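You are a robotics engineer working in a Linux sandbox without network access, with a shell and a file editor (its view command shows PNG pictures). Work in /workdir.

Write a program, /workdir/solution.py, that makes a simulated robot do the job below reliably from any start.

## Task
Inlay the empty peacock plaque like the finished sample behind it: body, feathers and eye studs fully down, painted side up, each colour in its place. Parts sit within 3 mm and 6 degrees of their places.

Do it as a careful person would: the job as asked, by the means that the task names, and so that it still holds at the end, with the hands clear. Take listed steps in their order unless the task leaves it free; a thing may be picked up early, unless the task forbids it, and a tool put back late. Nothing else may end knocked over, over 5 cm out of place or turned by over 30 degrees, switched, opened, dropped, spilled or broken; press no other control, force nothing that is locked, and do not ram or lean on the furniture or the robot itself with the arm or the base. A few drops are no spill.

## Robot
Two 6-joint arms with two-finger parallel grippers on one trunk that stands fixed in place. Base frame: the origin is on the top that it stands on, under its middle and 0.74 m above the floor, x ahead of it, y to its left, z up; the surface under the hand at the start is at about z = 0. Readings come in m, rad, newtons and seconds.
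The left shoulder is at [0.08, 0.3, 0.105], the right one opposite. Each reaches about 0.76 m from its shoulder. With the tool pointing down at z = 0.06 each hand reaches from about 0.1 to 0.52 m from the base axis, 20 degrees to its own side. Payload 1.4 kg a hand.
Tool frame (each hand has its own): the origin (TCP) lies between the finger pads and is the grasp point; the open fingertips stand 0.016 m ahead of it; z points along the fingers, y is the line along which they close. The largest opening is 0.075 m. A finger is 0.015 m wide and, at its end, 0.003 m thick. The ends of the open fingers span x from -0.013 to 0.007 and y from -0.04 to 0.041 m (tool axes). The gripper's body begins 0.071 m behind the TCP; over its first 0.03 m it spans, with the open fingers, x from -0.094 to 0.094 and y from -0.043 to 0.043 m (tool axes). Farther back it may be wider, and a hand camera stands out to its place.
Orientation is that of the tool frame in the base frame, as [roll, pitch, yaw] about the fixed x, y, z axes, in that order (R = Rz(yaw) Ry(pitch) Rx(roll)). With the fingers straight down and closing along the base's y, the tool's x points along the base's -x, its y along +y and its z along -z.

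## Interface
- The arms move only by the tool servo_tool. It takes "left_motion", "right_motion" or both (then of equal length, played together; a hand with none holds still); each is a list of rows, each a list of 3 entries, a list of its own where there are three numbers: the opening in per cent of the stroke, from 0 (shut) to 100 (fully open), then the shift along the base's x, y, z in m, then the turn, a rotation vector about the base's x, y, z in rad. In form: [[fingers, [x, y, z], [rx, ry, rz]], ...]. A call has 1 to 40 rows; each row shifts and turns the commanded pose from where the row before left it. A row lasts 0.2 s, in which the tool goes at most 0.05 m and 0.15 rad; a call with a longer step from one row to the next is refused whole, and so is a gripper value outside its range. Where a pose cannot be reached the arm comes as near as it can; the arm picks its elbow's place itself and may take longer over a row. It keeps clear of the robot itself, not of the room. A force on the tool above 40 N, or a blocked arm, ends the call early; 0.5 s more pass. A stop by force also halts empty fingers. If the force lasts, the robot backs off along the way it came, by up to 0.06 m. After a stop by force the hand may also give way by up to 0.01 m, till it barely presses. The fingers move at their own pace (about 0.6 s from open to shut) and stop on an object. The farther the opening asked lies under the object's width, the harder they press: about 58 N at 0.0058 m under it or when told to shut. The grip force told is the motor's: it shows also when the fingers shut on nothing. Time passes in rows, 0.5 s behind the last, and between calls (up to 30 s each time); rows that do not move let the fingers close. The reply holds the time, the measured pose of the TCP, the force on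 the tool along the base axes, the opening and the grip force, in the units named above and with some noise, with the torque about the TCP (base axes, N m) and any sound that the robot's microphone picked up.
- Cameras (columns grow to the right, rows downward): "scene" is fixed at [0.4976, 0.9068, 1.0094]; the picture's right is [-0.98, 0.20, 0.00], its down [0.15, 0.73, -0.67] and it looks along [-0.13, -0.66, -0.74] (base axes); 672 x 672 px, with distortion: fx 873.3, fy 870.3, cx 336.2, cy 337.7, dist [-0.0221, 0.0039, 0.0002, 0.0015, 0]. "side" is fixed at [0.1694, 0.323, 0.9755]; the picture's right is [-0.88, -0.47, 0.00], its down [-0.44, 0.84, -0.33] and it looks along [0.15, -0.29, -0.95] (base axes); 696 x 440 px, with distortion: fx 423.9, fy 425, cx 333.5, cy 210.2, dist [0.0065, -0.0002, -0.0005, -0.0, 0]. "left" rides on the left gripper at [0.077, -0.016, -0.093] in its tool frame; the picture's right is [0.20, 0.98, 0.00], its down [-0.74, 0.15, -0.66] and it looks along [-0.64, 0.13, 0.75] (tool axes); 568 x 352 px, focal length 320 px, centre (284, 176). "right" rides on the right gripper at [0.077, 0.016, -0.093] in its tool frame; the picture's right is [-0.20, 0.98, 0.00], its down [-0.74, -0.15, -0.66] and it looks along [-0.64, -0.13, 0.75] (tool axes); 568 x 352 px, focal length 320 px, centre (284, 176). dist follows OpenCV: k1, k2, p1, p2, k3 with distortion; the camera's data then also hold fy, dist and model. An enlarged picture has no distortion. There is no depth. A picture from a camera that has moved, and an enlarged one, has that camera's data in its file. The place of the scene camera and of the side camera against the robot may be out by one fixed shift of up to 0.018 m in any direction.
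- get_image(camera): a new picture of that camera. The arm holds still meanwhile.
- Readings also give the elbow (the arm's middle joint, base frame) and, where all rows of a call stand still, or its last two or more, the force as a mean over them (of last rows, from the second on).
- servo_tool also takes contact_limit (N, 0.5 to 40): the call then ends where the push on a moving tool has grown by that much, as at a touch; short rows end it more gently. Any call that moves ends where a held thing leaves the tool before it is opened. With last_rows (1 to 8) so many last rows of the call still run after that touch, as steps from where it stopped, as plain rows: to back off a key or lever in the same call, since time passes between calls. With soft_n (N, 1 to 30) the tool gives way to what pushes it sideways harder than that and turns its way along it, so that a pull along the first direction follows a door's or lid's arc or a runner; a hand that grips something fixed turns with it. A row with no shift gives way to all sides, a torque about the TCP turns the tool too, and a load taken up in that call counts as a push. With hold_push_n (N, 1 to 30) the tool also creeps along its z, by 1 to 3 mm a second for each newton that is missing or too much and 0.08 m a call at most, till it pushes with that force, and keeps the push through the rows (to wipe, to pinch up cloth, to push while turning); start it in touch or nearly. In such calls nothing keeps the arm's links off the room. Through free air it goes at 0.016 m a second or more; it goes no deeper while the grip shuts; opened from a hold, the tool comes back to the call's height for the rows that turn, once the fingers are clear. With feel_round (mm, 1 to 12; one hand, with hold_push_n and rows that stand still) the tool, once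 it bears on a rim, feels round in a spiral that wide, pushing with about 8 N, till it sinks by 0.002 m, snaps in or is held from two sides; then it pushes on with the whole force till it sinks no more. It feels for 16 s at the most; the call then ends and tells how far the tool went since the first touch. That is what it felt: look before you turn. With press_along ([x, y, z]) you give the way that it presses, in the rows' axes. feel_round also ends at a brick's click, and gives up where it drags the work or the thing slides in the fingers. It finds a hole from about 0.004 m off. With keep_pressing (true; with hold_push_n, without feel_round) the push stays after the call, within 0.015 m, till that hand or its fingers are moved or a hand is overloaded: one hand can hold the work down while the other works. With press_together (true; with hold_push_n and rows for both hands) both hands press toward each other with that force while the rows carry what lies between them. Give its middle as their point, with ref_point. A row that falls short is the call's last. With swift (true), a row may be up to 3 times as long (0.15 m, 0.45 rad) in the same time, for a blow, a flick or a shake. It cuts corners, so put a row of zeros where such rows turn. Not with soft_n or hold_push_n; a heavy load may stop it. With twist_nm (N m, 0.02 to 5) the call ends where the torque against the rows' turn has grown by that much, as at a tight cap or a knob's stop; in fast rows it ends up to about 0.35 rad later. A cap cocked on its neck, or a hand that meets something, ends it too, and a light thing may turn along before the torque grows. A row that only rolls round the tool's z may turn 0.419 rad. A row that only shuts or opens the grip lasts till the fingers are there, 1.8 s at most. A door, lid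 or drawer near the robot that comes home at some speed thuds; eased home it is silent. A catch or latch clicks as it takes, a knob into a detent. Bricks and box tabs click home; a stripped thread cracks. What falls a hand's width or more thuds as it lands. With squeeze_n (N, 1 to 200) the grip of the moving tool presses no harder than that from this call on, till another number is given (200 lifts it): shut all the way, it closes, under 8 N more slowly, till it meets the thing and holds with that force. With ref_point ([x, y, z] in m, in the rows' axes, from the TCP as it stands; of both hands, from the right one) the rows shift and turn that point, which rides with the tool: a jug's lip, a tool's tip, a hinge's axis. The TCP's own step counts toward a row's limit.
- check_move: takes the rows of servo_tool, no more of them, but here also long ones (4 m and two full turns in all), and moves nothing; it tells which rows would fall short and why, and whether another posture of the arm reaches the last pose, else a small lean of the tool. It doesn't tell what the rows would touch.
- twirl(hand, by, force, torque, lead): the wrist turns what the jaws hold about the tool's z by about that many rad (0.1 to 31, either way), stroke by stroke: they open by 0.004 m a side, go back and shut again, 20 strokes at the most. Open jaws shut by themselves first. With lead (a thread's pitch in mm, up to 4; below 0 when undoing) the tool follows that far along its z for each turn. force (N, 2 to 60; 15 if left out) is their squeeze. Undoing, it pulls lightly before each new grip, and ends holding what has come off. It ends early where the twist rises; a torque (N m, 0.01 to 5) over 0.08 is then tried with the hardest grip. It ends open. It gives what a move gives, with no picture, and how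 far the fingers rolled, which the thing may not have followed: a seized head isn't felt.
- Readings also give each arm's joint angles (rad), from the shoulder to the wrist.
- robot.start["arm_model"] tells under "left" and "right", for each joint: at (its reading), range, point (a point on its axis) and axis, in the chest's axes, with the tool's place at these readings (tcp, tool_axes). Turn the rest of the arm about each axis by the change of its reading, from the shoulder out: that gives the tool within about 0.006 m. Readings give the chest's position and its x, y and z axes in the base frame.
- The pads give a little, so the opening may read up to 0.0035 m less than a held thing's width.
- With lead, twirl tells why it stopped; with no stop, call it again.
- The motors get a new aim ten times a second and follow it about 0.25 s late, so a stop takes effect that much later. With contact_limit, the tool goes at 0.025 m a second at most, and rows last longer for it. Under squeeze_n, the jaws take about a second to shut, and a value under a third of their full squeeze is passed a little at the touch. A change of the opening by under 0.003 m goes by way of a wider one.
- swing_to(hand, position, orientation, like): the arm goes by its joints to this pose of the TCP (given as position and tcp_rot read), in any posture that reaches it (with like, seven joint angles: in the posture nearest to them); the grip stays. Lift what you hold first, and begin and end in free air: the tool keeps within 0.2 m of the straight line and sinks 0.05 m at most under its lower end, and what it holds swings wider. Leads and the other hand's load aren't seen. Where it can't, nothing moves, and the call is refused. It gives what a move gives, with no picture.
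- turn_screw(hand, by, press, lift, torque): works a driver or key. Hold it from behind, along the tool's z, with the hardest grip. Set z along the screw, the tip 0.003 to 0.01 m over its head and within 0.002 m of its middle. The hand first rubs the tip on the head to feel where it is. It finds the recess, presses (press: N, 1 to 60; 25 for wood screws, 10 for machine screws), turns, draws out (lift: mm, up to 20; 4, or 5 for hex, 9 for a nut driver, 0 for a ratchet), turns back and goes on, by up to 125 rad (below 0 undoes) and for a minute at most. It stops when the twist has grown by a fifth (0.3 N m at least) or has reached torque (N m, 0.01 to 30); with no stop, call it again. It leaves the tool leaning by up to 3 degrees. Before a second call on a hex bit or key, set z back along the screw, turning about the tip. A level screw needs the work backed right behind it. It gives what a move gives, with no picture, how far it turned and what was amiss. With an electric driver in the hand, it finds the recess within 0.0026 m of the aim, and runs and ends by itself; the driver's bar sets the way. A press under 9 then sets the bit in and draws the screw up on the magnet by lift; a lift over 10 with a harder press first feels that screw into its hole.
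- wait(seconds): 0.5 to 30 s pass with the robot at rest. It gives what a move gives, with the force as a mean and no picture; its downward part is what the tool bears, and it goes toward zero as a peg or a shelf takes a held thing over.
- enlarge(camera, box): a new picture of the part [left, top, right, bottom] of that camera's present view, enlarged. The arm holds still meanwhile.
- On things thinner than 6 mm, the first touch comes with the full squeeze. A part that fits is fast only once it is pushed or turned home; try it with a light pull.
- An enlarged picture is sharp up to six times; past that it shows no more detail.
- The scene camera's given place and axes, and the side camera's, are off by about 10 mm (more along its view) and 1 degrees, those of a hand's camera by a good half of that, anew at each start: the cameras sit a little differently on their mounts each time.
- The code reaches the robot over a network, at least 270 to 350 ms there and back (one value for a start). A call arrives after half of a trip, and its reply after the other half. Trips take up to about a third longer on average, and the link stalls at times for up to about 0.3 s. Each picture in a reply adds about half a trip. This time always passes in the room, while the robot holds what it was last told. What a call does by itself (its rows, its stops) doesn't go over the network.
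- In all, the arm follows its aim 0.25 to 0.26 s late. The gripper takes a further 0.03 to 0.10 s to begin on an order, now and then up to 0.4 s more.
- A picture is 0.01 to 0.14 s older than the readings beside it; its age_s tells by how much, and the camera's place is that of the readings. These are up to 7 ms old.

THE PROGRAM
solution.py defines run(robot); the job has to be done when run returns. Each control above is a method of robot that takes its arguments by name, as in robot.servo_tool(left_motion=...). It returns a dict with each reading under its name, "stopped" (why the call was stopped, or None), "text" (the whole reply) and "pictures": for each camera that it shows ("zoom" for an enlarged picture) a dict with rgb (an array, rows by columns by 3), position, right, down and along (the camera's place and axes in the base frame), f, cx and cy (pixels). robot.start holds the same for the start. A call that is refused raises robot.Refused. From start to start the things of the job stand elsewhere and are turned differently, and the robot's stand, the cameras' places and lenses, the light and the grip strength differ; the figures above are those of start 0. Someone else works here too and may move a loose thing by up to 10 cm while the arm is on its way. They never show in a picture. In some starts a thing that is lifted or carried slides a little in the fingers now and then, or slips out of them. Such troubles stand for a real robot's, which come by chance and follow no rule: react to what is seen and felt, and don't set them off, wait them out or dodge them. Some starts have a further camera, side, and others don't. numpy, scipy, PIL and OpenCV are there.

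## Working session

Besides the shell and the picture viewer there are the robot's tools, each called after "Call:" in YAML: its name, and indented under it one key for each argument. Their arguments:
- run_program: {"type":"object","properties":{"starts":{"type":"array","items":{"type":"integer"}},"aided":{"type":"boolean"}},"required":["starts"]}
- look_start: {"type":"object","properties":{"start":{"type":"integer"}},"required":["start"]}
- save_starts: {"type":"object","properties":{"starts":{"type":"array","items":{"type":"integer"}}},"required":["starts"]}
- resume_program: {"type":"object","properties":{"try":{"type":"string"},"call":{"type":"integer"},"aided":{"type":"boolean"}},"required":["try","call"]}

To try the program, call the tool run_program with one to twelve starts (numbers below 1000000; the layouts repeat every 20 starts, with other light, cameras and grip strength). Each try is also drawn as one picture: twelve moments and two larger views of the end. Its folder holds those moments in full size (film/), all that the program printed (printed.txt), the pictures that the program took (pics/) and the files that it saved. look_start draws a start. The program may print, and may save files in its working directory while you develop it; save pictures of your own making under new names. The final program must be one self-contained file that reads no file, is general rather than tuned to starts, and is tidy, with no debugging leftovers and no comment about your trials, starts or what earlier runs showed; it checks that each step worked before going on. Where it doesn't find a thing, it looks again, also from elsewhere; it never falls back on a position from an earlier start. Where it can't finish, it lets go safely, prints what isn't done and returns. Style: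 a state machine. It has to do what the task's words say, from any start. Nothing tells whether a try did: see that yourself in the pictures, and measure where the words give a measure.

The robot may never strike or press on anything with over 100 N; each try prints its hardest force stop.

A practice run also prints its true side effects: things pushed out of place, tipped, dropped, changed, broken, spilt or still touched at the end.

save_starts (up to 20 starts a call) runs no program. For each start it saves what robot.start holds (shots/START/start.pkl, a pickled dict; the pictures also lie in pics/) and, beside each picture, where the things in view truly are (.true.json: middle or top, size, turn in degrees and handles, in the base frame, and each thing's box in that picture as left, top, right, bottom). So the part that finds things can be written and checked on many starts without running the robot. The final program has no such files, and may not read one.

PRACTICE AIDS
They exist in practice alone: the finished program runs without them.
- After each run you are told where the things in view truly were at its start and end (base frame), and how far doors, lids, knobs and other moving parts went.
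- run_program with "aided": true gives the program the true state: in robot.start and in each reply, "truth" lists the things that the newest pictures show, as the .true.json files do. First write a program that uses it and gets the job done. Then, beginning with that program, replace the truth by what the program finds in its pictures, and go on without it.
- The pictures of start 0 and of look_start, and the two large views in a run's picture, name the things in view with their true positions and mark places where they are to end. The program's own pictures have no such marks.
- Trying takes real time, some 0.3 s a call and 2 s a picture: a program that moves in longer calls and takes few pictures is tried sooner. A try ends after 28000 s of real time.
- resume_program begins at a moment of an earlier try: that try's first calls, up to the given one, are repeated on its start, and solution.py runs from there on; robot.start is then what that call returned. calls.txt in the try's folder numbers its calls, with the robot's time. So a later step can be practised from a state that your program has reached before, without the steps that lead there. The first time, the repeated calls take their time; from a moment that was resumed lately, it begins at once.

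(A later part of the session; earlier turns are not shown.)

View /workdir/viz/f30a.png

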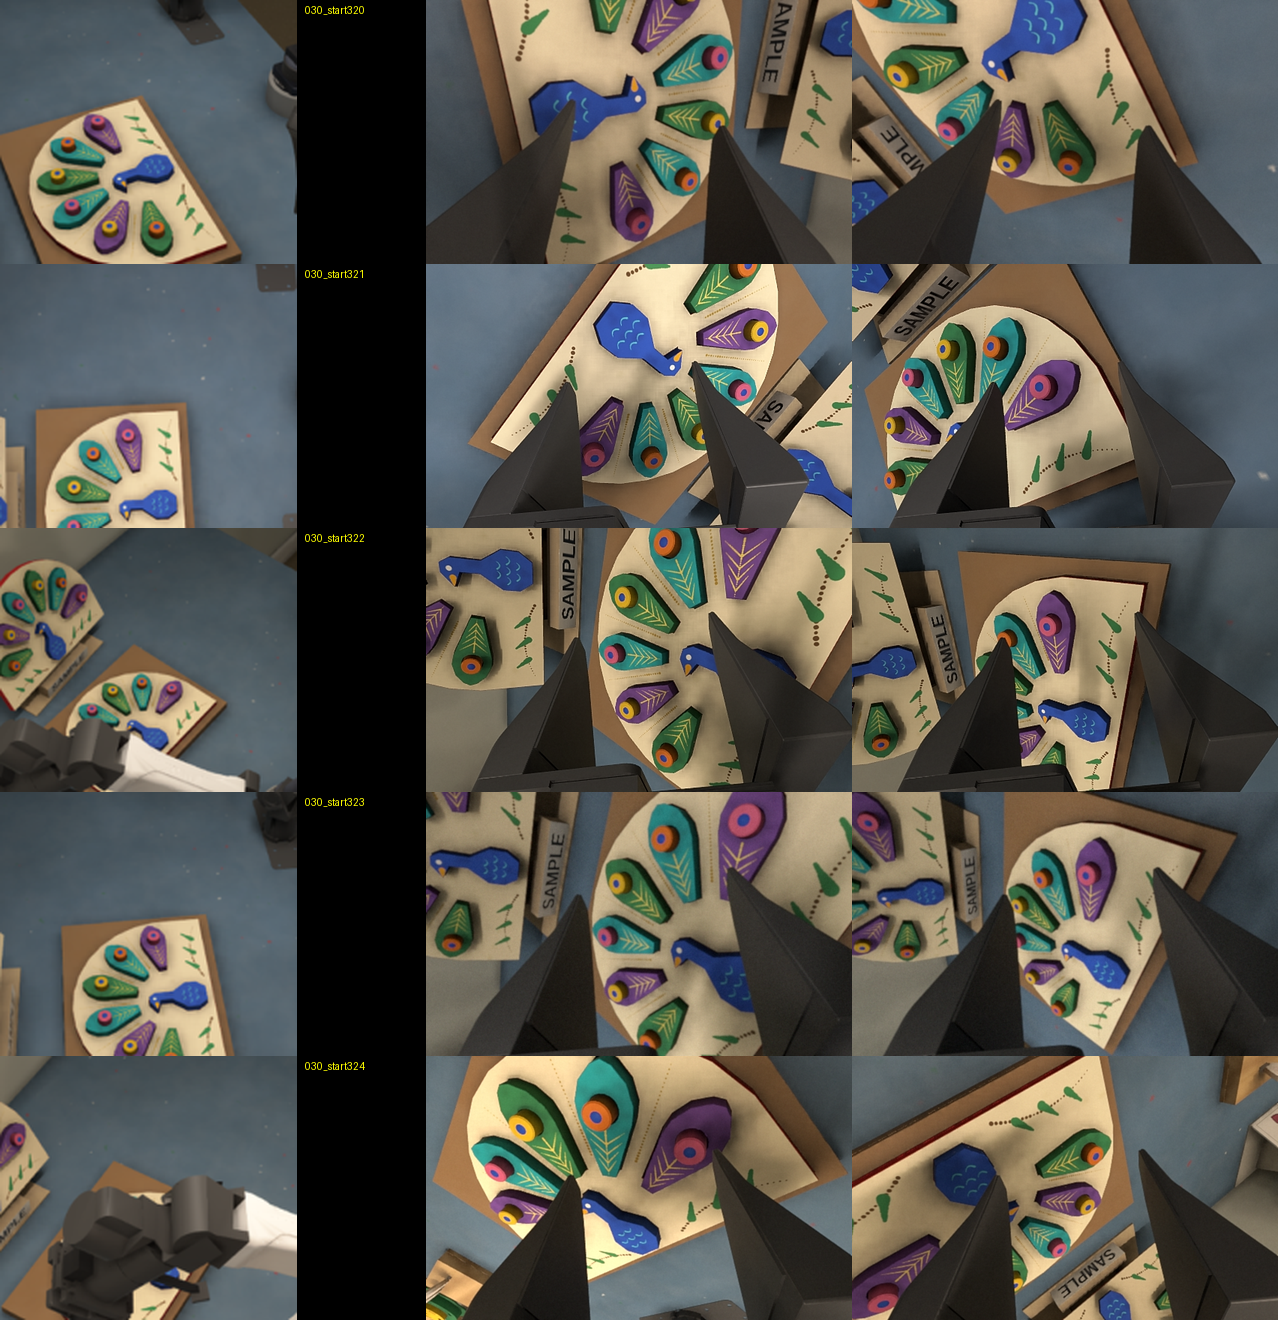

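View /workdir/viz/f30b.png

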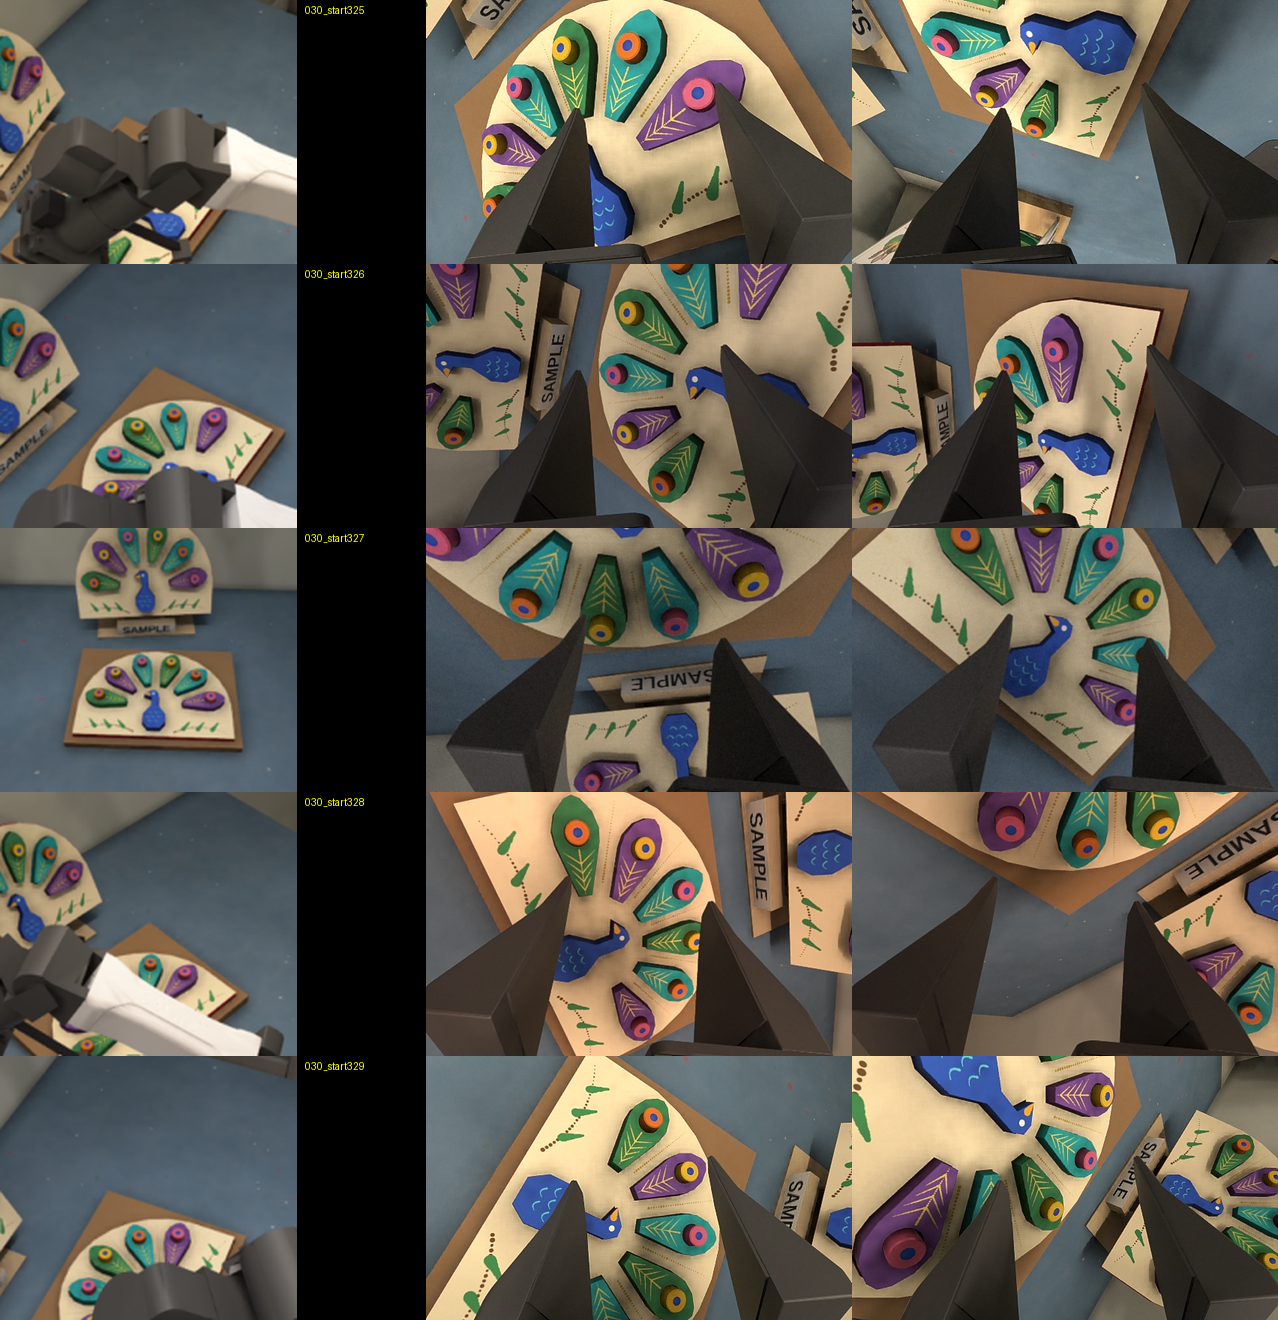

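Call:
run_program:
  starts: [330,331,332,333,334,335,336,337,338,339]

```text
start 330: the program ran to its end; ended at 1046 s after 428 calls; force stops 0; side effects: none; picture: runs/031_start330/film.png
truly, at the start (base frame, m): peacock body middle [0.572, -0.246, 0.01], turned -11.0 degrees; tail feather middle [0.557, 0.226, 0.01], turned 33.0 degrees; eye stud middle [0.476, -0.239, 0.016], turned -59.0 degrees; tail feather middle [0.337, -0.307, 0.01], turned -172.0 degrees; eye stud middle [0.446, -0.327, 0.016], turned -86.0 degrees; tail feather middle [0.135, 0.131, 0.01], turned -30.0 degrees; eye stud middle [0.431, -0.249, 0.016], turned 69.0 degrees; tail feather middle [0.223, -0.27, 0.01], turned 158.0 degrees; eye stud middle [0.398, -0.465, 0.016], turned -89.0 degrees; tail feather middle [0.451, 0.229, 0.01], turned 34.0 degrees; eye stud middle [0.15, -0.266, 0.016], turned -123.0 degrees; tail feather middle [0.348, 0.229, 0.01], turned 26.0 degrees; eye stud middle [0.319, -0.43, 0.016], turned -15.0 degrees; lotus petal middle [0.413, 0.433, 0.053], turned -90.0 degrees; lotus petal middle [0.293, 0.399, 0.053], turned -90.0 degrees; petal rack middle [0.347, 0.475, 0.014], turned -90.0 degrees
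truly, at the end (base frame, m): peacock body middle [0.311, -0.019, 0.03], turned -90.0 degrees; tail feather middle [0.334, 0.08, 0.03], turned -9.0 degrees; eye stud middle [0.392, -0.103, 0.036], turned -94.0 degrees; tail feather middle [0.335, -0.118, 0.03], turned -170.0 degrees; eye stud middle [0.427, -0.049, 0.036], turned -163.0 degrees; tail feather middle [0.384, -0.093, 0.03], turned -138.0 degrees; eye stud middle [0.425, 0.012, 0.036], turned -83.0 degrees; tail feather middle [0.414, -0.046, 0.03], turned -106.0 degrees; eye stud middle [0.393, 0.065, 0.036], turned 155.0 degrees; tail feather middle [0.414, 0.009, 0.03], turned -74.0 degrees; eye stud middle [0.336, 0.092, 0.036], turned -163.0 degrees; tail feather middle [0.385, 0.056, 0.03], turned -41.0 degrees; eye stud middle [0.336, -0.13, 0.036], turned 41.0 degrees; lotus petal middle [0.293, 0.399, 0.053], turned -90.0 degrees; lotus petal middle [0.293, 0.475, 0.053], turned -90.0 degrees; lotus petal middle [0.413, 0.433, 0.053], turned -90.0 degrees
the purple part is not where it was

start 331: the program ran to its end; ended at 1146 s after 499 calls; force stops 0; side effects: none; picture: runs/031_start331/film.png
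truly, at the start (base frame, m): peacock body middle [0.513, -0.173, 0.01], turned -103.0 degrees; tail feather middle [0.532, 0.281, 0.01], turned 1.0 degrees; eye stud middle [0.413, -0.196, 0.016], turned -94.0 degrees; tail feather middle [0.336, -0.182, 0.01], turned -163.0 degrees; eye stud middle [0.386, -0.34, 0.016], turned -112.0 degrees; tail feather middle [0.186, 0.332, 0.01], turned -36.0 degrees; eye stud middle [0.439, -0.126, 0.016], turned -97.0 degrees; tail feather middle [0.198, -0.183, 0.01], turned 174.0 degrees; eye stud middle [0.422, -0.234, 0.016], turned -101.0 degrees; tail feather middle [0.394, 0.36, 0.01], turned 3.0 degrees; eye stud middle [0.257, -0.202, 0.016], turned -75.0 degrees; tail feather middle [0.29, 0.33, 0.01], turned -18.0 degrees; eye stud middle [0.423, -0.292, 0.016], turned -54.0 degrees; lotus petal middle [0.293, 0.499, 0.053], turned -90.0 degrees; empty peacock plaque middle [0.364, 0.08, 0.02], turned -90.0 degrees; lotus petal middle [0.413, 0.533, 0.053], turned -90.0 degrees
truly, at the end (base frame, m): peacock body middle [0.31, 0.08, 0.03], turned -90.0 degrees; tail feather middle [0.334, 0.179, 0.03], turned -9.0 degrees; eye stud middle [0.393, -0.004, 0.036], turned 43.0 degrees; tail feather middle [0.335, -0.019, 0.03], turned -170.0 degrees; eye stud middle [0.426, 0.049, 0.036], turned 97.0 degrees; tail feather middle [0.385, 0.005, 0.03], turned -138.0 degrees; eye stud middle [0.426, 0.111, 0.036], turned -66.0 degrees; tail feather middle [0.415, 0.053, 0.03], turned -106.0 degrees; eye stud middle [0.392, 0.164, 0.036], turned -25.0 degrees; tail feather middle [0.413, 0.108, 0.03], turned -73.0 degrees; eye stud middle [0.335, 0.191, 0.036], turned 20.0 degrees; tail feather middle [0.383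, 0.155, 0.03], turned -42.0 degrees; eye stud middle [0.337, -0.031, 0.036], turned -59.0 degrees; lotus petal middle [0.293, 0.499, 0.053], turned -90.0 degrees; lotus petal middle [0.293, 0.575, 0.053], turned -90.0 degrees; lotus petal middle [0.413, 0.533, 0.053], turned -90.0 degrees
carry: the right arm was stopped: stopped in row 2 (right hand): the held thing left the tool; the commanded pose is now the measured one
grip: the part is not between the fingers

start 332: the program ran to its end; ended at 1094 s after 468 calls; force stops 0; side effects: none; picture: runs/031_start332/film.png
truly, at the start (base frame, m): peacock body middle [0.46, -0.172, 0.01], turned -108.0 degrees; tail feather middle [0.524, 0.384, 0.01], turned -86.0 degrees; eye stud middle [0.601, -0.143, 0.016], turned -87.0 degrees; tail feather middle [0.357, -0.172, 0.01], turned 178.0 degrees; eye stud middle [0.286, -0.251, 0.016], turned -112.0 degrees; tail feather middle [0.186, 0.339, 0.01], turned 31.0 degrees; eye stud middle [0.361, -0.255, 0.016], turned -57.0 degrees; tail feather middle [0.267, -0.174, 0.01], turned -149.0 degrees; eye stud middle [0.52, -0.334, 0.016], turned -126.0 degrees; tail feather middle [0.434, 0.36, 0.01], turned -9.0 degrees; eye stud middle [0.274, -0.338, 0.016], turned -59.0 degrees; tail feather middle [0.33, 0.361, 0.01], turned -12.0 degrees; eye stud middle [0.435, -0.261, 0.016], turned -122.0 degrees; lotus petal middle [0.293, 0.499, 0.053], turned -90.0 degrees; empty peacock plaque middle [0.364, 0.08, 0.02], turned -90.0 degrees; plaque jig middle [0.364, 0.08, 0.009], turned -90.0 degrees
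truly, at the end (base frame, m): peacock body middle [0.31, 0.079, 0.03], turned -90.0 degrees; tail feather middle [0.334, 0.178, 0.03], turned -10.0 degrees; eye stud middle [0.336, 0.19, 0.036], turned 7.0 degrees; tail feather middle [0.334, -0.02, 0.03], turned -170.0 degrees; eye stud middle [0.425, 0.048, 0.036], turned 38.0 degrees; tail feather middle [0.413, 0.107, 0.03], turned -74.0 degrees; eye stud middle [0.425, 0.11, 0.036], turned 125.0 degrees; tail feather middle [0.413, 0.051, 0.03], turned -106.0 degrees; eye stud middle [0.391, 0.163, 0.036], turned -108.0 degrees; tail feather middle [0.384, 0.004, 0.03], turned -138.0 degrees; eye stud middle [0.393, -0.004, 0.036], turned 104.0 degrees; tail feather middle [0.383, 0.154, 0.03], turned -42.0 degrees; eye stud middle [0.336, -0.032, 0.036], turned -82.0 degrees; lotus petal middle [0.293, 0.499, 0.053], turned -90.0 degrees; lotus petal middle [0.293, 0.575, 0.053], turned -90.0 degrees; lotus petal middle [0.413, 0.533, 0.053], turned -90.0 degrees
the pink part is not where it was

start 333: the program ran to its end; ended at 1130 s after 484 calls; force stops 0; side effects: none; picture: runs/031_start333/film.png
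truly, at the start (base frame, m): peacock body middle [0.591, -0.041, 0.01], turned -67.0 degrees; tail feather middle [0.561, 0.407, 0.01], turned -16.0 degrees; eye stud middle [0.564, -0.152, 0.016], turned 117.0 degrees; tail feather middle [0.383, -0.124, 0.01], turned 173.0 degrees; eye stud middle [0.337, -0.279, 0.016], turned 91.0 degrees; tail feather middle [0.265, 0.408, 0.01], turned 17.0 degrees; eye stud middle [0.455, -0.129, 0.016], turned -120.0 degrees; tail feather middle [0.198, -0.068, 0.01], turned -177.0 degrees; eye stud middle [0.502, -0.224, 0.016], turned -65.0 degrees; tail feather middle [0.431, 0.397, 0.01], turned -32.0 degrees; eye stud middle [0.204, -0.146, 0.016], turned -13.0 degrees; tail feather middle [0.346, 0.417, 0.01], turned 9.0 degrees; eye stud middle [0.295, -0.2, 0.016], turned -86.0 degrees; empty peacock plaque middle [0.364, 0.13, 0.02], turned -90.0 degrees; plaque jig middle [0.364, 0.13, 0.009], turned -90.0 degrees; finished sample middle [0.623, 0.179, 0.121], turned -98.0 degrees
truly, at the end (base frame, m): peacock body middle [0.31, 0.13, 0.03], turned -90.0 degrees; tail feather middle [0.414, 0.102, 0.03], turned -105.0 degrees; eye stud middle [0.392, 0.045, 0.036], turned -84.0 degrees; tail feather middle [0.334, 0.032, 0.03], turned -170.0 degrees; eye stud middle [0.393, 0.214, 0.036], turned -149.0 degrees; tail feather middle [0.414, 0.158, 0.03], turned -74.0 degrees; eye stud middle [0.336, 0.019, 0.036], turned -157.0 degrees; tail feather middle [0.334, 0.229, 0.03], turned -10.0 degrees; eye stud middle [0.427, 0.098, 0.036], turned -8.0 degrees; tail feather middle [0.384, 0.055, 0.03], turned -138.0 degrees; tail feather middle [0.384, 0.205, 0.03], turned -42.0 degrees; eye stud middle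 [0.427, 0.161, 0.036], turned 107.0 degrees; lotus petal middle [0.293, 0.549, 0.053], turned -90.0 degrees; lotus petal middle [0.413, 0.583, 0.053], turned -90.0 degrees; petal rack middle [0.347, 0.625, 0.014], turned -90.0 degrees; lotus petal middle [0.413, 0.667, 0.053], turned -90.0 degrees

start 334: the program ran to its end; ended at 1873 s after 801 calls; force stops 0; side effects: none; picture: runs/031_start334/film.png
truly, at the start (base frame, m): peacock body middle [0.421, -0.257, 0.01], turned -166.0 degrees; tail feather middle [0.57, 0.153, 0.01], turned -54.0 degrees; eye stud middle [0.494, -0.354, 0.016], turned -120.0 degrees; tail feather middle [0.35, -0.309, 0.01], turned -178.0 degrees; eye stud middle [0.209, -0.369, 0.016], turned -114.0 degrees; tail feather middle [0.245, 0.285, 0.01], turned 154.0 degrees; eye stud middle [0.488, -0.297, 0.016], turned -120.0 degrees; tail feather middle [0.135, -0.188, 0.01], turned -167.0 degrees; eye stud middle [0.473, -0.462, 0.016], turned -96.0 degrees; tail feather middle [0.465, 0.257, 0.01], turned -13.0 degrees; eye stud middle [0.348, -0.424, 0.016], turned 141.0 degrees; tail feather middle [0.334, 0.25, 0.01], turned 21.0 degrees; eye stud middle [0.278, -0.309, 0.016], turned -82.0 degrees; lotus petal middle [0.413, 0.433, 0.053], turned -90.0 degrees; lotus petal middle [0.293, 0.399, 0.053], turned -90.0 degrees; petal rack middle [0.347, 0.475, 0.014], turned -90.0 degrees
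truly, at the end (base frame, m): peacock body middle [0.309, -0.02, 0.03], turned -91.0 degrees; tail feather middle [0.333, 0.08, 0.03], turned -10.0 degrees; eye stud middle [0.391, -0.104, 0.036], turned -30.0 degrees; tail feather middle [0.333, -0.118, 0.03], turned -170.0 degrees; eye stud middle [0.209, -0.369, 0.016], turned -114.0 degrees; tail feather middle [0.41, 0.008, 0.035], turned -72.0 degrees; eye stud middle [0.335, -0.131, 0.036], turned -49.0 degrees; tail feather middle [0.135, -0.188, 0.01], turned -167.0 degrees; eye stud middle [0.473, -0.462, 0.016], turned -96.0 degrees; tail feather middle [0.383, -0.095, 0.03], turned -138.0 degrees; eye stud middle [0.335, 0.093, 0.036], turned 118.0 degrees; tail feather middle [0.384, 0.055, 0.03], turned -42.0 degrees; eye stud middle [0.278, -0.309, 0.016], turned -82.0 degrees; lotus petal middle [0.293, 0.399, 0.053], turned -90.0 degrees; lotus petal middle [0.293, 0.475, 0.053], turned -90.0 degrees; lotus petal middle [0.293, 0.551, 0.053], turned -90.0 degrees
the teal part is not down in the seat of feather 3
the teal part is not down in the seat of feather 3
the teal part is not down in the seat of feather 3
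the teal part is not down in the seat of feather 3
the teal part is not down in the seat of feather 3
the teal part is not down in the seat of feather 3
the teal part is not down in the seat of feather 3
the teal part is not down in the seat of feather 3
not done: the teal part for feather 3
not done: the green part for feather 4
not done: the yellow part for stud 2
not done: the pink part for stud 3
not done: the yellow part for stud 4

start 335: the program ran to its end; ended at 956 s after 415 calls; force stops 0; side effects: none; picture: runs/031_start335/film.png
truly, at the start (base frame, m): peacock body middle [0.395, -0.281, 0.01], turned -87.0 degrees; tail feather middle [0.544, 0.218, 0.01], turned 15.0 degrees; eye stud middle [0.49, -0.355, 0.016], turned 148.0 degrees; tail feather middle [0.294, -0.288, 0.01], turned -24.0 degrees; eye stud middle [0.275, -0.381, 0.016], turned 3.0 degrees; tail feather middle [0.129, 0.153, 0.01], turned -27.0 degrees; eye stud middle [0.315, -0.381, 0.016], turned -115.0 degrees; tail feather middle [0.13, -0.172, 0.01], turned -164.0 degrees; eye stud middle [0.44, -0.419, 0.016], turned -85.0 degrees; tail feather middle [0.373, 0.284, 0.01], turned -38.0 degrees; eye stud middle [0.201, -0.364, 0.016], turned -121.0 degrees; tail feather middle [0.225, 0.247, 0.01], turned -142.0 degrees; eye stud middle [0.323, -0.431, 0.016], turned -74.0 degrees; lotus petal middle [0.363, 0.433, 0.053], turned -90.0 degrees; lotus petal middle [0.243, 0.399, 0.053], turned -90.0 degrees; petal rack middle [0.297, 0.475, 0.014], turned -90.0 degrees
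truly, at the end (base frame, m): peacock body middle [0.26, -0.021, 0.03], turned -90.0 degrees; tail feather middle [0.283, 0.079, 0.03], turned -10.0 degrees; eye stud middle [0.341, -0.105, 0.036], turned 172.0 degrees; tail feather middle [0.284, -0.12, 0.03], turned -170.0 degrees; eye stud middle [0.341, 0.063, 0.036], turned -38.0 degrees; tail feather middle [0.362, 0.006, 0.03], turned -74.0 degrees; eye stud middle [0.375, 0.01, 0.036], turned 47.0 degrees; tail feather middle [0.362, -0.048, 0.03], turned -106.0 degrees; eye stud middle [0.374, -0.052, 0.036], turned -88.0 degrees; tail feather middle [0.333, -0.096, 0.03], turned -138.0 degrees; eye stud middle [0.285, 0.091, 0.036], turned 79.0 degrees; tail feather middle [0.333, 0.054, 0.03], turned -41.0 degrees; eye stud middle [0.286, -0.133, 0.036], turned -4.0 degrees; lotus petal middle [0.243, 0.399, 0.053], turned -90.0 degrees; lotus petal middle [0.243, 0.475, 0.053], turned -90.0 degrees; lotus petal middle [0.363, 0.433, 0.053], turned -90.0 degrees

start 336: the program ran to its end; ended at 1039 s after 470 calls; force stops 0; side effects: none; picture: runs/031_start336/film.png
truly, at the start (base frame, m): peacock body middle [0.596, -0.144, 0.01], turned -120.0 degrees; tail feather middle [0.476, 0.326, 0.01], turned -14.0 degrees; eye stud middle [0.493, -0.264, 0.016], turned -158.0 degrees; tail feather middle [0.342, -0.24, 0.01], turned -167.0 degrees; eye stud middle [0.256, -0.232, 0.016], turned -37.0 degrees; tail feather middle [0.177, 0.26, 0.01], turned -154.0 degrees; eye stud middle [0.504, -0.2, 0.016], turned 126.0 degrees; tail feather middle [0.144, -0.151, 0.01], turned -176.0 degrees; eye stud middle [0.399, -0.308, 0.016], turned 84.0 degrees; tail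 feather middle [0.397, 0.298, 0.01], turned -2.0 degrees; eye stud middle [0.296, -0.358, 0.016], turned -104.0 degrees; tail feather middle [0.283, 0.315, 0.01], turned 3.0 degrees; eye stud middle [0.486, -0.311, 0.016], turned -92.0 degrees; lotus petal middle [0.293, 0.449, 0.053], turned -90.0 degrees; lotus petal middle [0.413, 0.483, 0.053], turned -90.0 degrees; petal rack middle [0.347, 0.525, 0.014], turned -90.0 degrees
truly, at the end (base frame, m): peacock body middle [0.31, 0.03, 0.03], turned -90.0 degrees; tail feather middle [0.333, 0.129, 0.03], turned -10.0 degrees; eye stud middle [0.336, 0.142, 0.036], turned -91.0 degrees; tail feather middle [0.334, -0.069, 0.03], turned -170.0 degrees; eye stud middle [0.425, -0.001, 0.036], turned -125.0 degrees; tail feather middle [0.413, 0.058, 0.03], turned -74.0 degrees; eye stud middle [0.424, 0.061, 0.036], turned 160.0 degrees; tail feather middle [0.413, 0.002, 0.03], turned -106.0 degrees; eye stud middle [0.391, 0.113, 0.036], turned -151.0 degrees; tail feather middle [0.384, -0.045, 0.03], turned -139.0 degrees; eye stud middle [0.393, -0.054, 0.036], turned 45.0 degrees; tail feather middle [0.383, 0.104, 0.03], turned -42.0 degrees; eye stud middle [0.336, -0.081, 0.036], turned -126.0 degrees; lotus petal middle [0.293, 0.449, 0.053], turned -90.0 degrees; lotus petal middle [0.293, 0.525, 0.053], turned -90.0 degrees; lotus petal middle [0.413, 0.483, 0.053], turned -90.0 degrees
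grip: the fingers did not close on the part

start 337: the program ran to its end; ended at 1251 s after 528 calls; force stops 0; side effects: none; picture: runs/031_start337/film.png
truly, at the start (base frame, m): peacock body middle [0.469, -0.161, 0.01], turned -136.0 degrees; tail feather middle [0.595, 0.3, 0.01], turned 174.0 degrees; eye stud middle [0.472, -0.246, 0.016], turned -116.0 degrees; tail feather middle [0.35, -0.168, 0.01], turned 162.0 degrees; eye stud middle [0.227, -0.245, 0.016], turned -115.0 degrees; tail feather middle [0.178, 0.317, 0.01], turned 32.0 degrees; eye stud middle [0.346, -0.3, 0.016], turned -122.0 degrees; tail feather middle [0.164, -0.069, 0.01], turned 177.0 degrees; eye stud middle [0.551, -0.277, 0.016], turned -81.0 degrees; tail feather middle [0.442, 0.364, 0.01], turned -4.0 degrees; eye stud middle [0.33, -0.357, 0.016], turned -59.0 degrees; tail feather middle [0.29, 0.327, 0.01], turned 18.0 degrees; eye stud middle [0.291, -0.28, 0.016], turned -24.0 degrees; lotus petal middle [0.293, 0.499, 0.053], turned -90.0 degrees; empty peacock plaque middle [0.364, 0.08, 0.02], turned -90.0 degrees; plaque jig middle [0.364, 0.08, 0.009], turned -90.0 degrees
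truly, at the end (base frame, m): peacock body middle [0.311, 0.08, 0.03], turned -90.0 degrees; tail feather middle [0.414, 0.053, 0.03], turned -106.0 degrees; eye stud middle [0.393, -0.003, 0.036], turned 32.0 degrees; tail feather middle [0.334, -0.019, 0.03], turned -170.0 degrees; eye stud middle [0.425, 0.05, 0.036], turned 34.0 degrees; tail feather middle [0.413, 0.109, 0.03], turned -74.0 degrees; eye stud middle [0.425, 0.113, 0.036], turned 74.0 degrees; tail feather middle [0.333, 0.179, 0.03], turned -10.0 degrees; eye stud middle [0.391, 0.165, 0.036], turned 148.0 degrees; tail feather middle [0.385, 0.006, 0.03], turned -138.0 degrees; eye stud middle [0.336, 0.191, 0.036], turned 81.0 degrees; tail feather middle [0.383, 0.155, 0.03], turned -42.0 degrees; eye stud middle [0.336, -0.031, 0.036], turned 16.0 degrees; lotus petal middle [0.293, 0.499, 0.053], turned -90.0 degrees; lotus petal middle [0.293, 0.575, 0.053], turned -90.0 degrees; lotus petal middle [0.413, 0.533, 0.053], turned -90.0 degrees
the teal part is not where it was

start 338: the program ran to its end; ended at 958 s after 411 calls; force stops 0; side effects: none; picture: runs/031_start338/film.png
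truly, at the start (base frame, m): peacock body middle [0.522, -0.243, 0.01], turned -87.0 degrees; tail feather middle [0.489, 0.243, 0.01], turned -11.0 degrees; eye stud middle [0.525, -0.37, 0.016], turned -115.0 degrees; tail feather middle [0.408, -0.276, 0.01], turned -179.0 degrees; eye stud middle [0.263, -0.442, 0.016], turned -100.0 degrees; tail feather middle [0.142, 0.17, 0.01], turned 18.0 degrees; eye stud middle [0.461, -0.335, 0.016], turned -71.0 degrees; tail feather middle [0.313, -0.313, 0.01], turned -175.0 degrees; eye stud middle [0.472, -0.424, 0.016], turned -77.0 degrees; tail feather middle [0.415, 0.284, 0.01], turned -12.0 degrees; eye stud middle [0.344, -0.426, 0.016], turned -113.0 degrees; tail feather middle [0.275, 0.273, 0.01], turned 8.0 degrees; eye stud middle [0.402, -0.389, 0.016], turned 153.0 degrees; lotus petal middle [0.413, 0.433, 0.053], turned -90.0 degrees; lotus petal middle [0.293, 0.399, 0.053], turned -90.0 degrees; petal rack middle [0.347, 0.475, 0.014], turned -90.0 degrees
truly, at the end (base frame, m): peacock body middle [0.31, -0.019, 0.03], turned -90.0 degrees; tail feather middle [0.335, 0.08, 0.03], turned -9.0 degrees; eye stud middle [0.337, 0.093, 0.036], turned -64.0 degrees; tail feather middle [0.335, -0.118, 0.03], turned -170.0 degrees; eye stud middle [0.425, -0.049, 0.036], turned -145.0 degrees; tail feather middle [0.414, 0.009, 0.03], turned -74.0 degrees; eye stud middle [0.426, 0.013, 0.036], turned 156.0 degrees; tail feather middle [0.413, -0.046, 0.03], turned -106.0 degrees; eye stud middle [0.392, 0.065, 0.036], turned 152.0 degrees; tail feather middle [0.384, -0.094, 0.03], turned -138.0 degrees; eye stud middle [0.393, -0.103, 0.036], turned -55.0 degrees; tail feather middle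 [0.383, 0.055, 0.03], turned -42.0 degrees; eye stud middle [0.337, -0.13, 0.036], turned -168.0 degrees; lotus petal middle [0.293, 0.399, 0.053], turned -90.0 degrees; lotus petal middle [0.293, 0.475, 0.053], turned -90.0 degrees; lotus petal middle [0.293, 0.551, 0.053], turned -90.0 degrees

start 339: the program ran to its end; ended at 1050 s after 458 calls; force stops 0; side effects: none; picture: runs/031_start339/film.png
truly, at the start (base frame, m): peacock body middle [0.547, 0.02, 0.01], turned -17.0 degrees; tail feather middle [0.575, 0.484, 0.01], turned 168.0 degrees; eye stud middle [0.6, -0.1, 0.016], turned -77.0 degrees; tail feather middle [0.354, -0.096, 0.01], turned -167.0 degrees; eye stud middle [0.207, -0.114, 0.016], turned -114.0 degrees; tail feather middle [0.208, 0.458, 0.01], turned -20.0 degrees; eye stud middle [0.433, -0.051, 0.016], turned -85.0 degrees; tail feather middle [0.182, 0.053, 0.01], turned -173.0 degrees; eye stud middle [0.403, -0.251, 0.016], turned -58.0 degrees; tail feather middle [0.424, 0.44, 0.01], turned -22.0 degrees; eye stud middle [0.124, -0.164, 0.016], turned -17.0 degrees; tail feather middle [0.325, 0.481, 0.01], turned 9.0 degrees; eye stud middle [0.428, -0.136, 0.016], turned -58.0 degrees; empty peacock plaque middle [0.364, 0.18, 0.02], turned -90.0 degrees; plaque jig middle [0.364, 0.18, 0.009], turned -90.0 degrees; finished sample middle [0.602, 0.257, 0.121], turned -95.0 degrees
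truly, at the end (base frame, m): peacock body middle [0.311, 0.18, 0.03], turned -90.0 degrees; tail feather middle [0.414, 0.152, 0.03], turned -106.0 degrees; eye stud middle [0.393, 0.096, 0.036], turned 54.0 degrees; tail feather middle [0.335, 0.082, 0.03], turned -170.0 degrees; eye stud middle [0.394, 0.264, 0.036], turned 21.0 degrees; tail feather middle [0.414, 0.207, 0.03], turned -74.0 degrees; eye stud middle [0.427, 0.211, 0.036], turned 110.0 degrees; tail feather middle [0.336, 0.279, 0.03], turned -11.0 degrees; eye stud middle [0.426, 0.149, 0.036], turned 107.0 degrees; tail feather middle [0.384, 0.105, 0.03], turned -138.0 degrees; eye stud middle [0.338, 0.291, 0.036], turned -42.0 degrees; tail feather middle [0.385, 0.254, 0.03], turned -42.0 degrees; eye stud middle [0.338, 0.07, 0.036], turned 73.0 degrees; lotus petal middle [0.293, 0.599, 0.053], turned -90.0 degrees; lotus petal middle [0.293, 0.675, 0.053], turned -90.0 degrees; lotus petal middle [0.413, 0.633, 0.053], turned -90.0 degrees
```

```bash
cd /workdir && cat pv.py && head -c 1500 runs/030_start323/calls.txt; echo; grep -n -i -E "stop|block|touch|contact" runs/030_start323/calls.txt | head -30 | cut -c1-250
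```

```text
"""pv.py name run:call ... : pictures of a final-build run by call number"""
import sys,glob,os,cv2,numpy as np
ims=[]
for a in sys.argv[2:]:
    run,call=a.split(':'); d=glob.glob(f'runs/{run}*')[0]
    calls=[int(l.split()[0]) for l in open(d+'/calls.txt') if l.split()[3] in('get_image','enlarge')]
    pics=sorted(glob.glob(d+'/pics/*.png'),key=lambda p:int(os.path.basename(p).split('_')[0]))
    pics=pics[len(pics)-len(calls):]
    i=int(np.abs(np.array(calls)-int(call)).argmin())
    im=cv2.resize(cv2.imread(pics[i]),(568,352)); cv2.putText(im,f'{run} {calls[i]}',(4,16),0,.55,(0,255,255),1); ims.append(im)
while len(ims)%3: ims.append(0*ims[0])
cv2.imwrite(f'viz/{sys.argv[1]}.png',np.vstack([np.hstack(ims[i:i+3]) for i in range(0,len(ims),3)]))
1 2.7 s servo_tool
2 5.3 s servo_tool
3 8.8 s servo_tool
4 9.1 s get_image
5 12.0 s servo_tool
6 12.3 s get_image
7 13.1 s check_move
8 18.9 s servo_tool
9 19.2 s get_image
10 20.2 s check_move
11 25.6 s servo_tool
12 25.8 s get_image
13 28.4 s servo_tool
14 28.7 s get_image
15 33.0 s servo_tool
16 33.3 s get_image
17 37.4 s servo_tool
18 37.7 s get_image
19 44.2 s servo_tool
20 50.6 s servo_tool
21 50.9 s get_image
22 59.0 s servo_tool
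23 59.2 s get_image
24 63.2 s servo_tool
25 63.5 s get_image
26 66.4 s servo_tool
27 66.7 s get_image
28 70.0 s servo_tool
29 70.2 s get_image
30 76.0 s servo_tool
31 76.2 s get_image
32 82.7 s servo_tool
33 83.0 s get_image
34 86.4 s servo_tool
35 86.7 s get_image
36 92.3 s servo_tool
37 92.7 s get_image
38 97.1 s servo_tool
39 97.4 s get_image
40 103.0 s servo_tool
41 103.3 s get_image
42 108.8 s servo_tool
43 109.0 s get_image
44 113.2 s servo_tool
45 113.5 s get_image
46 118.7 s servo_tool
47 122.3 s servo_tool
48 122.6 s get_image
49 128.3 s servo_tool
50 128.6 s get_image
51 133.6 s servo_tool
52 133.9 s get_image
53 141.3 s servo_tool
54 141.6 s get_image
55 149.7 s servo_tool
56 150.0 s get_image
57 157.4 s servo_tool
58 157.7 s get_image
59 164.0 s servo_tool
60 164.3 s get_image
61 170.2 s servo_tool
62 170.5 s get_image
63 176.1 s servo_tool
64 176.4 s get_image
65 180.0 s servo_tool
66 180.3 s get_image
67 186.6 s servo_tool
68 191.8 s servo_tool
69 192.1 s get_image
70 200.4 s servo_tool
71 200.7 s get_image
72 204.4 s servo_tool
```

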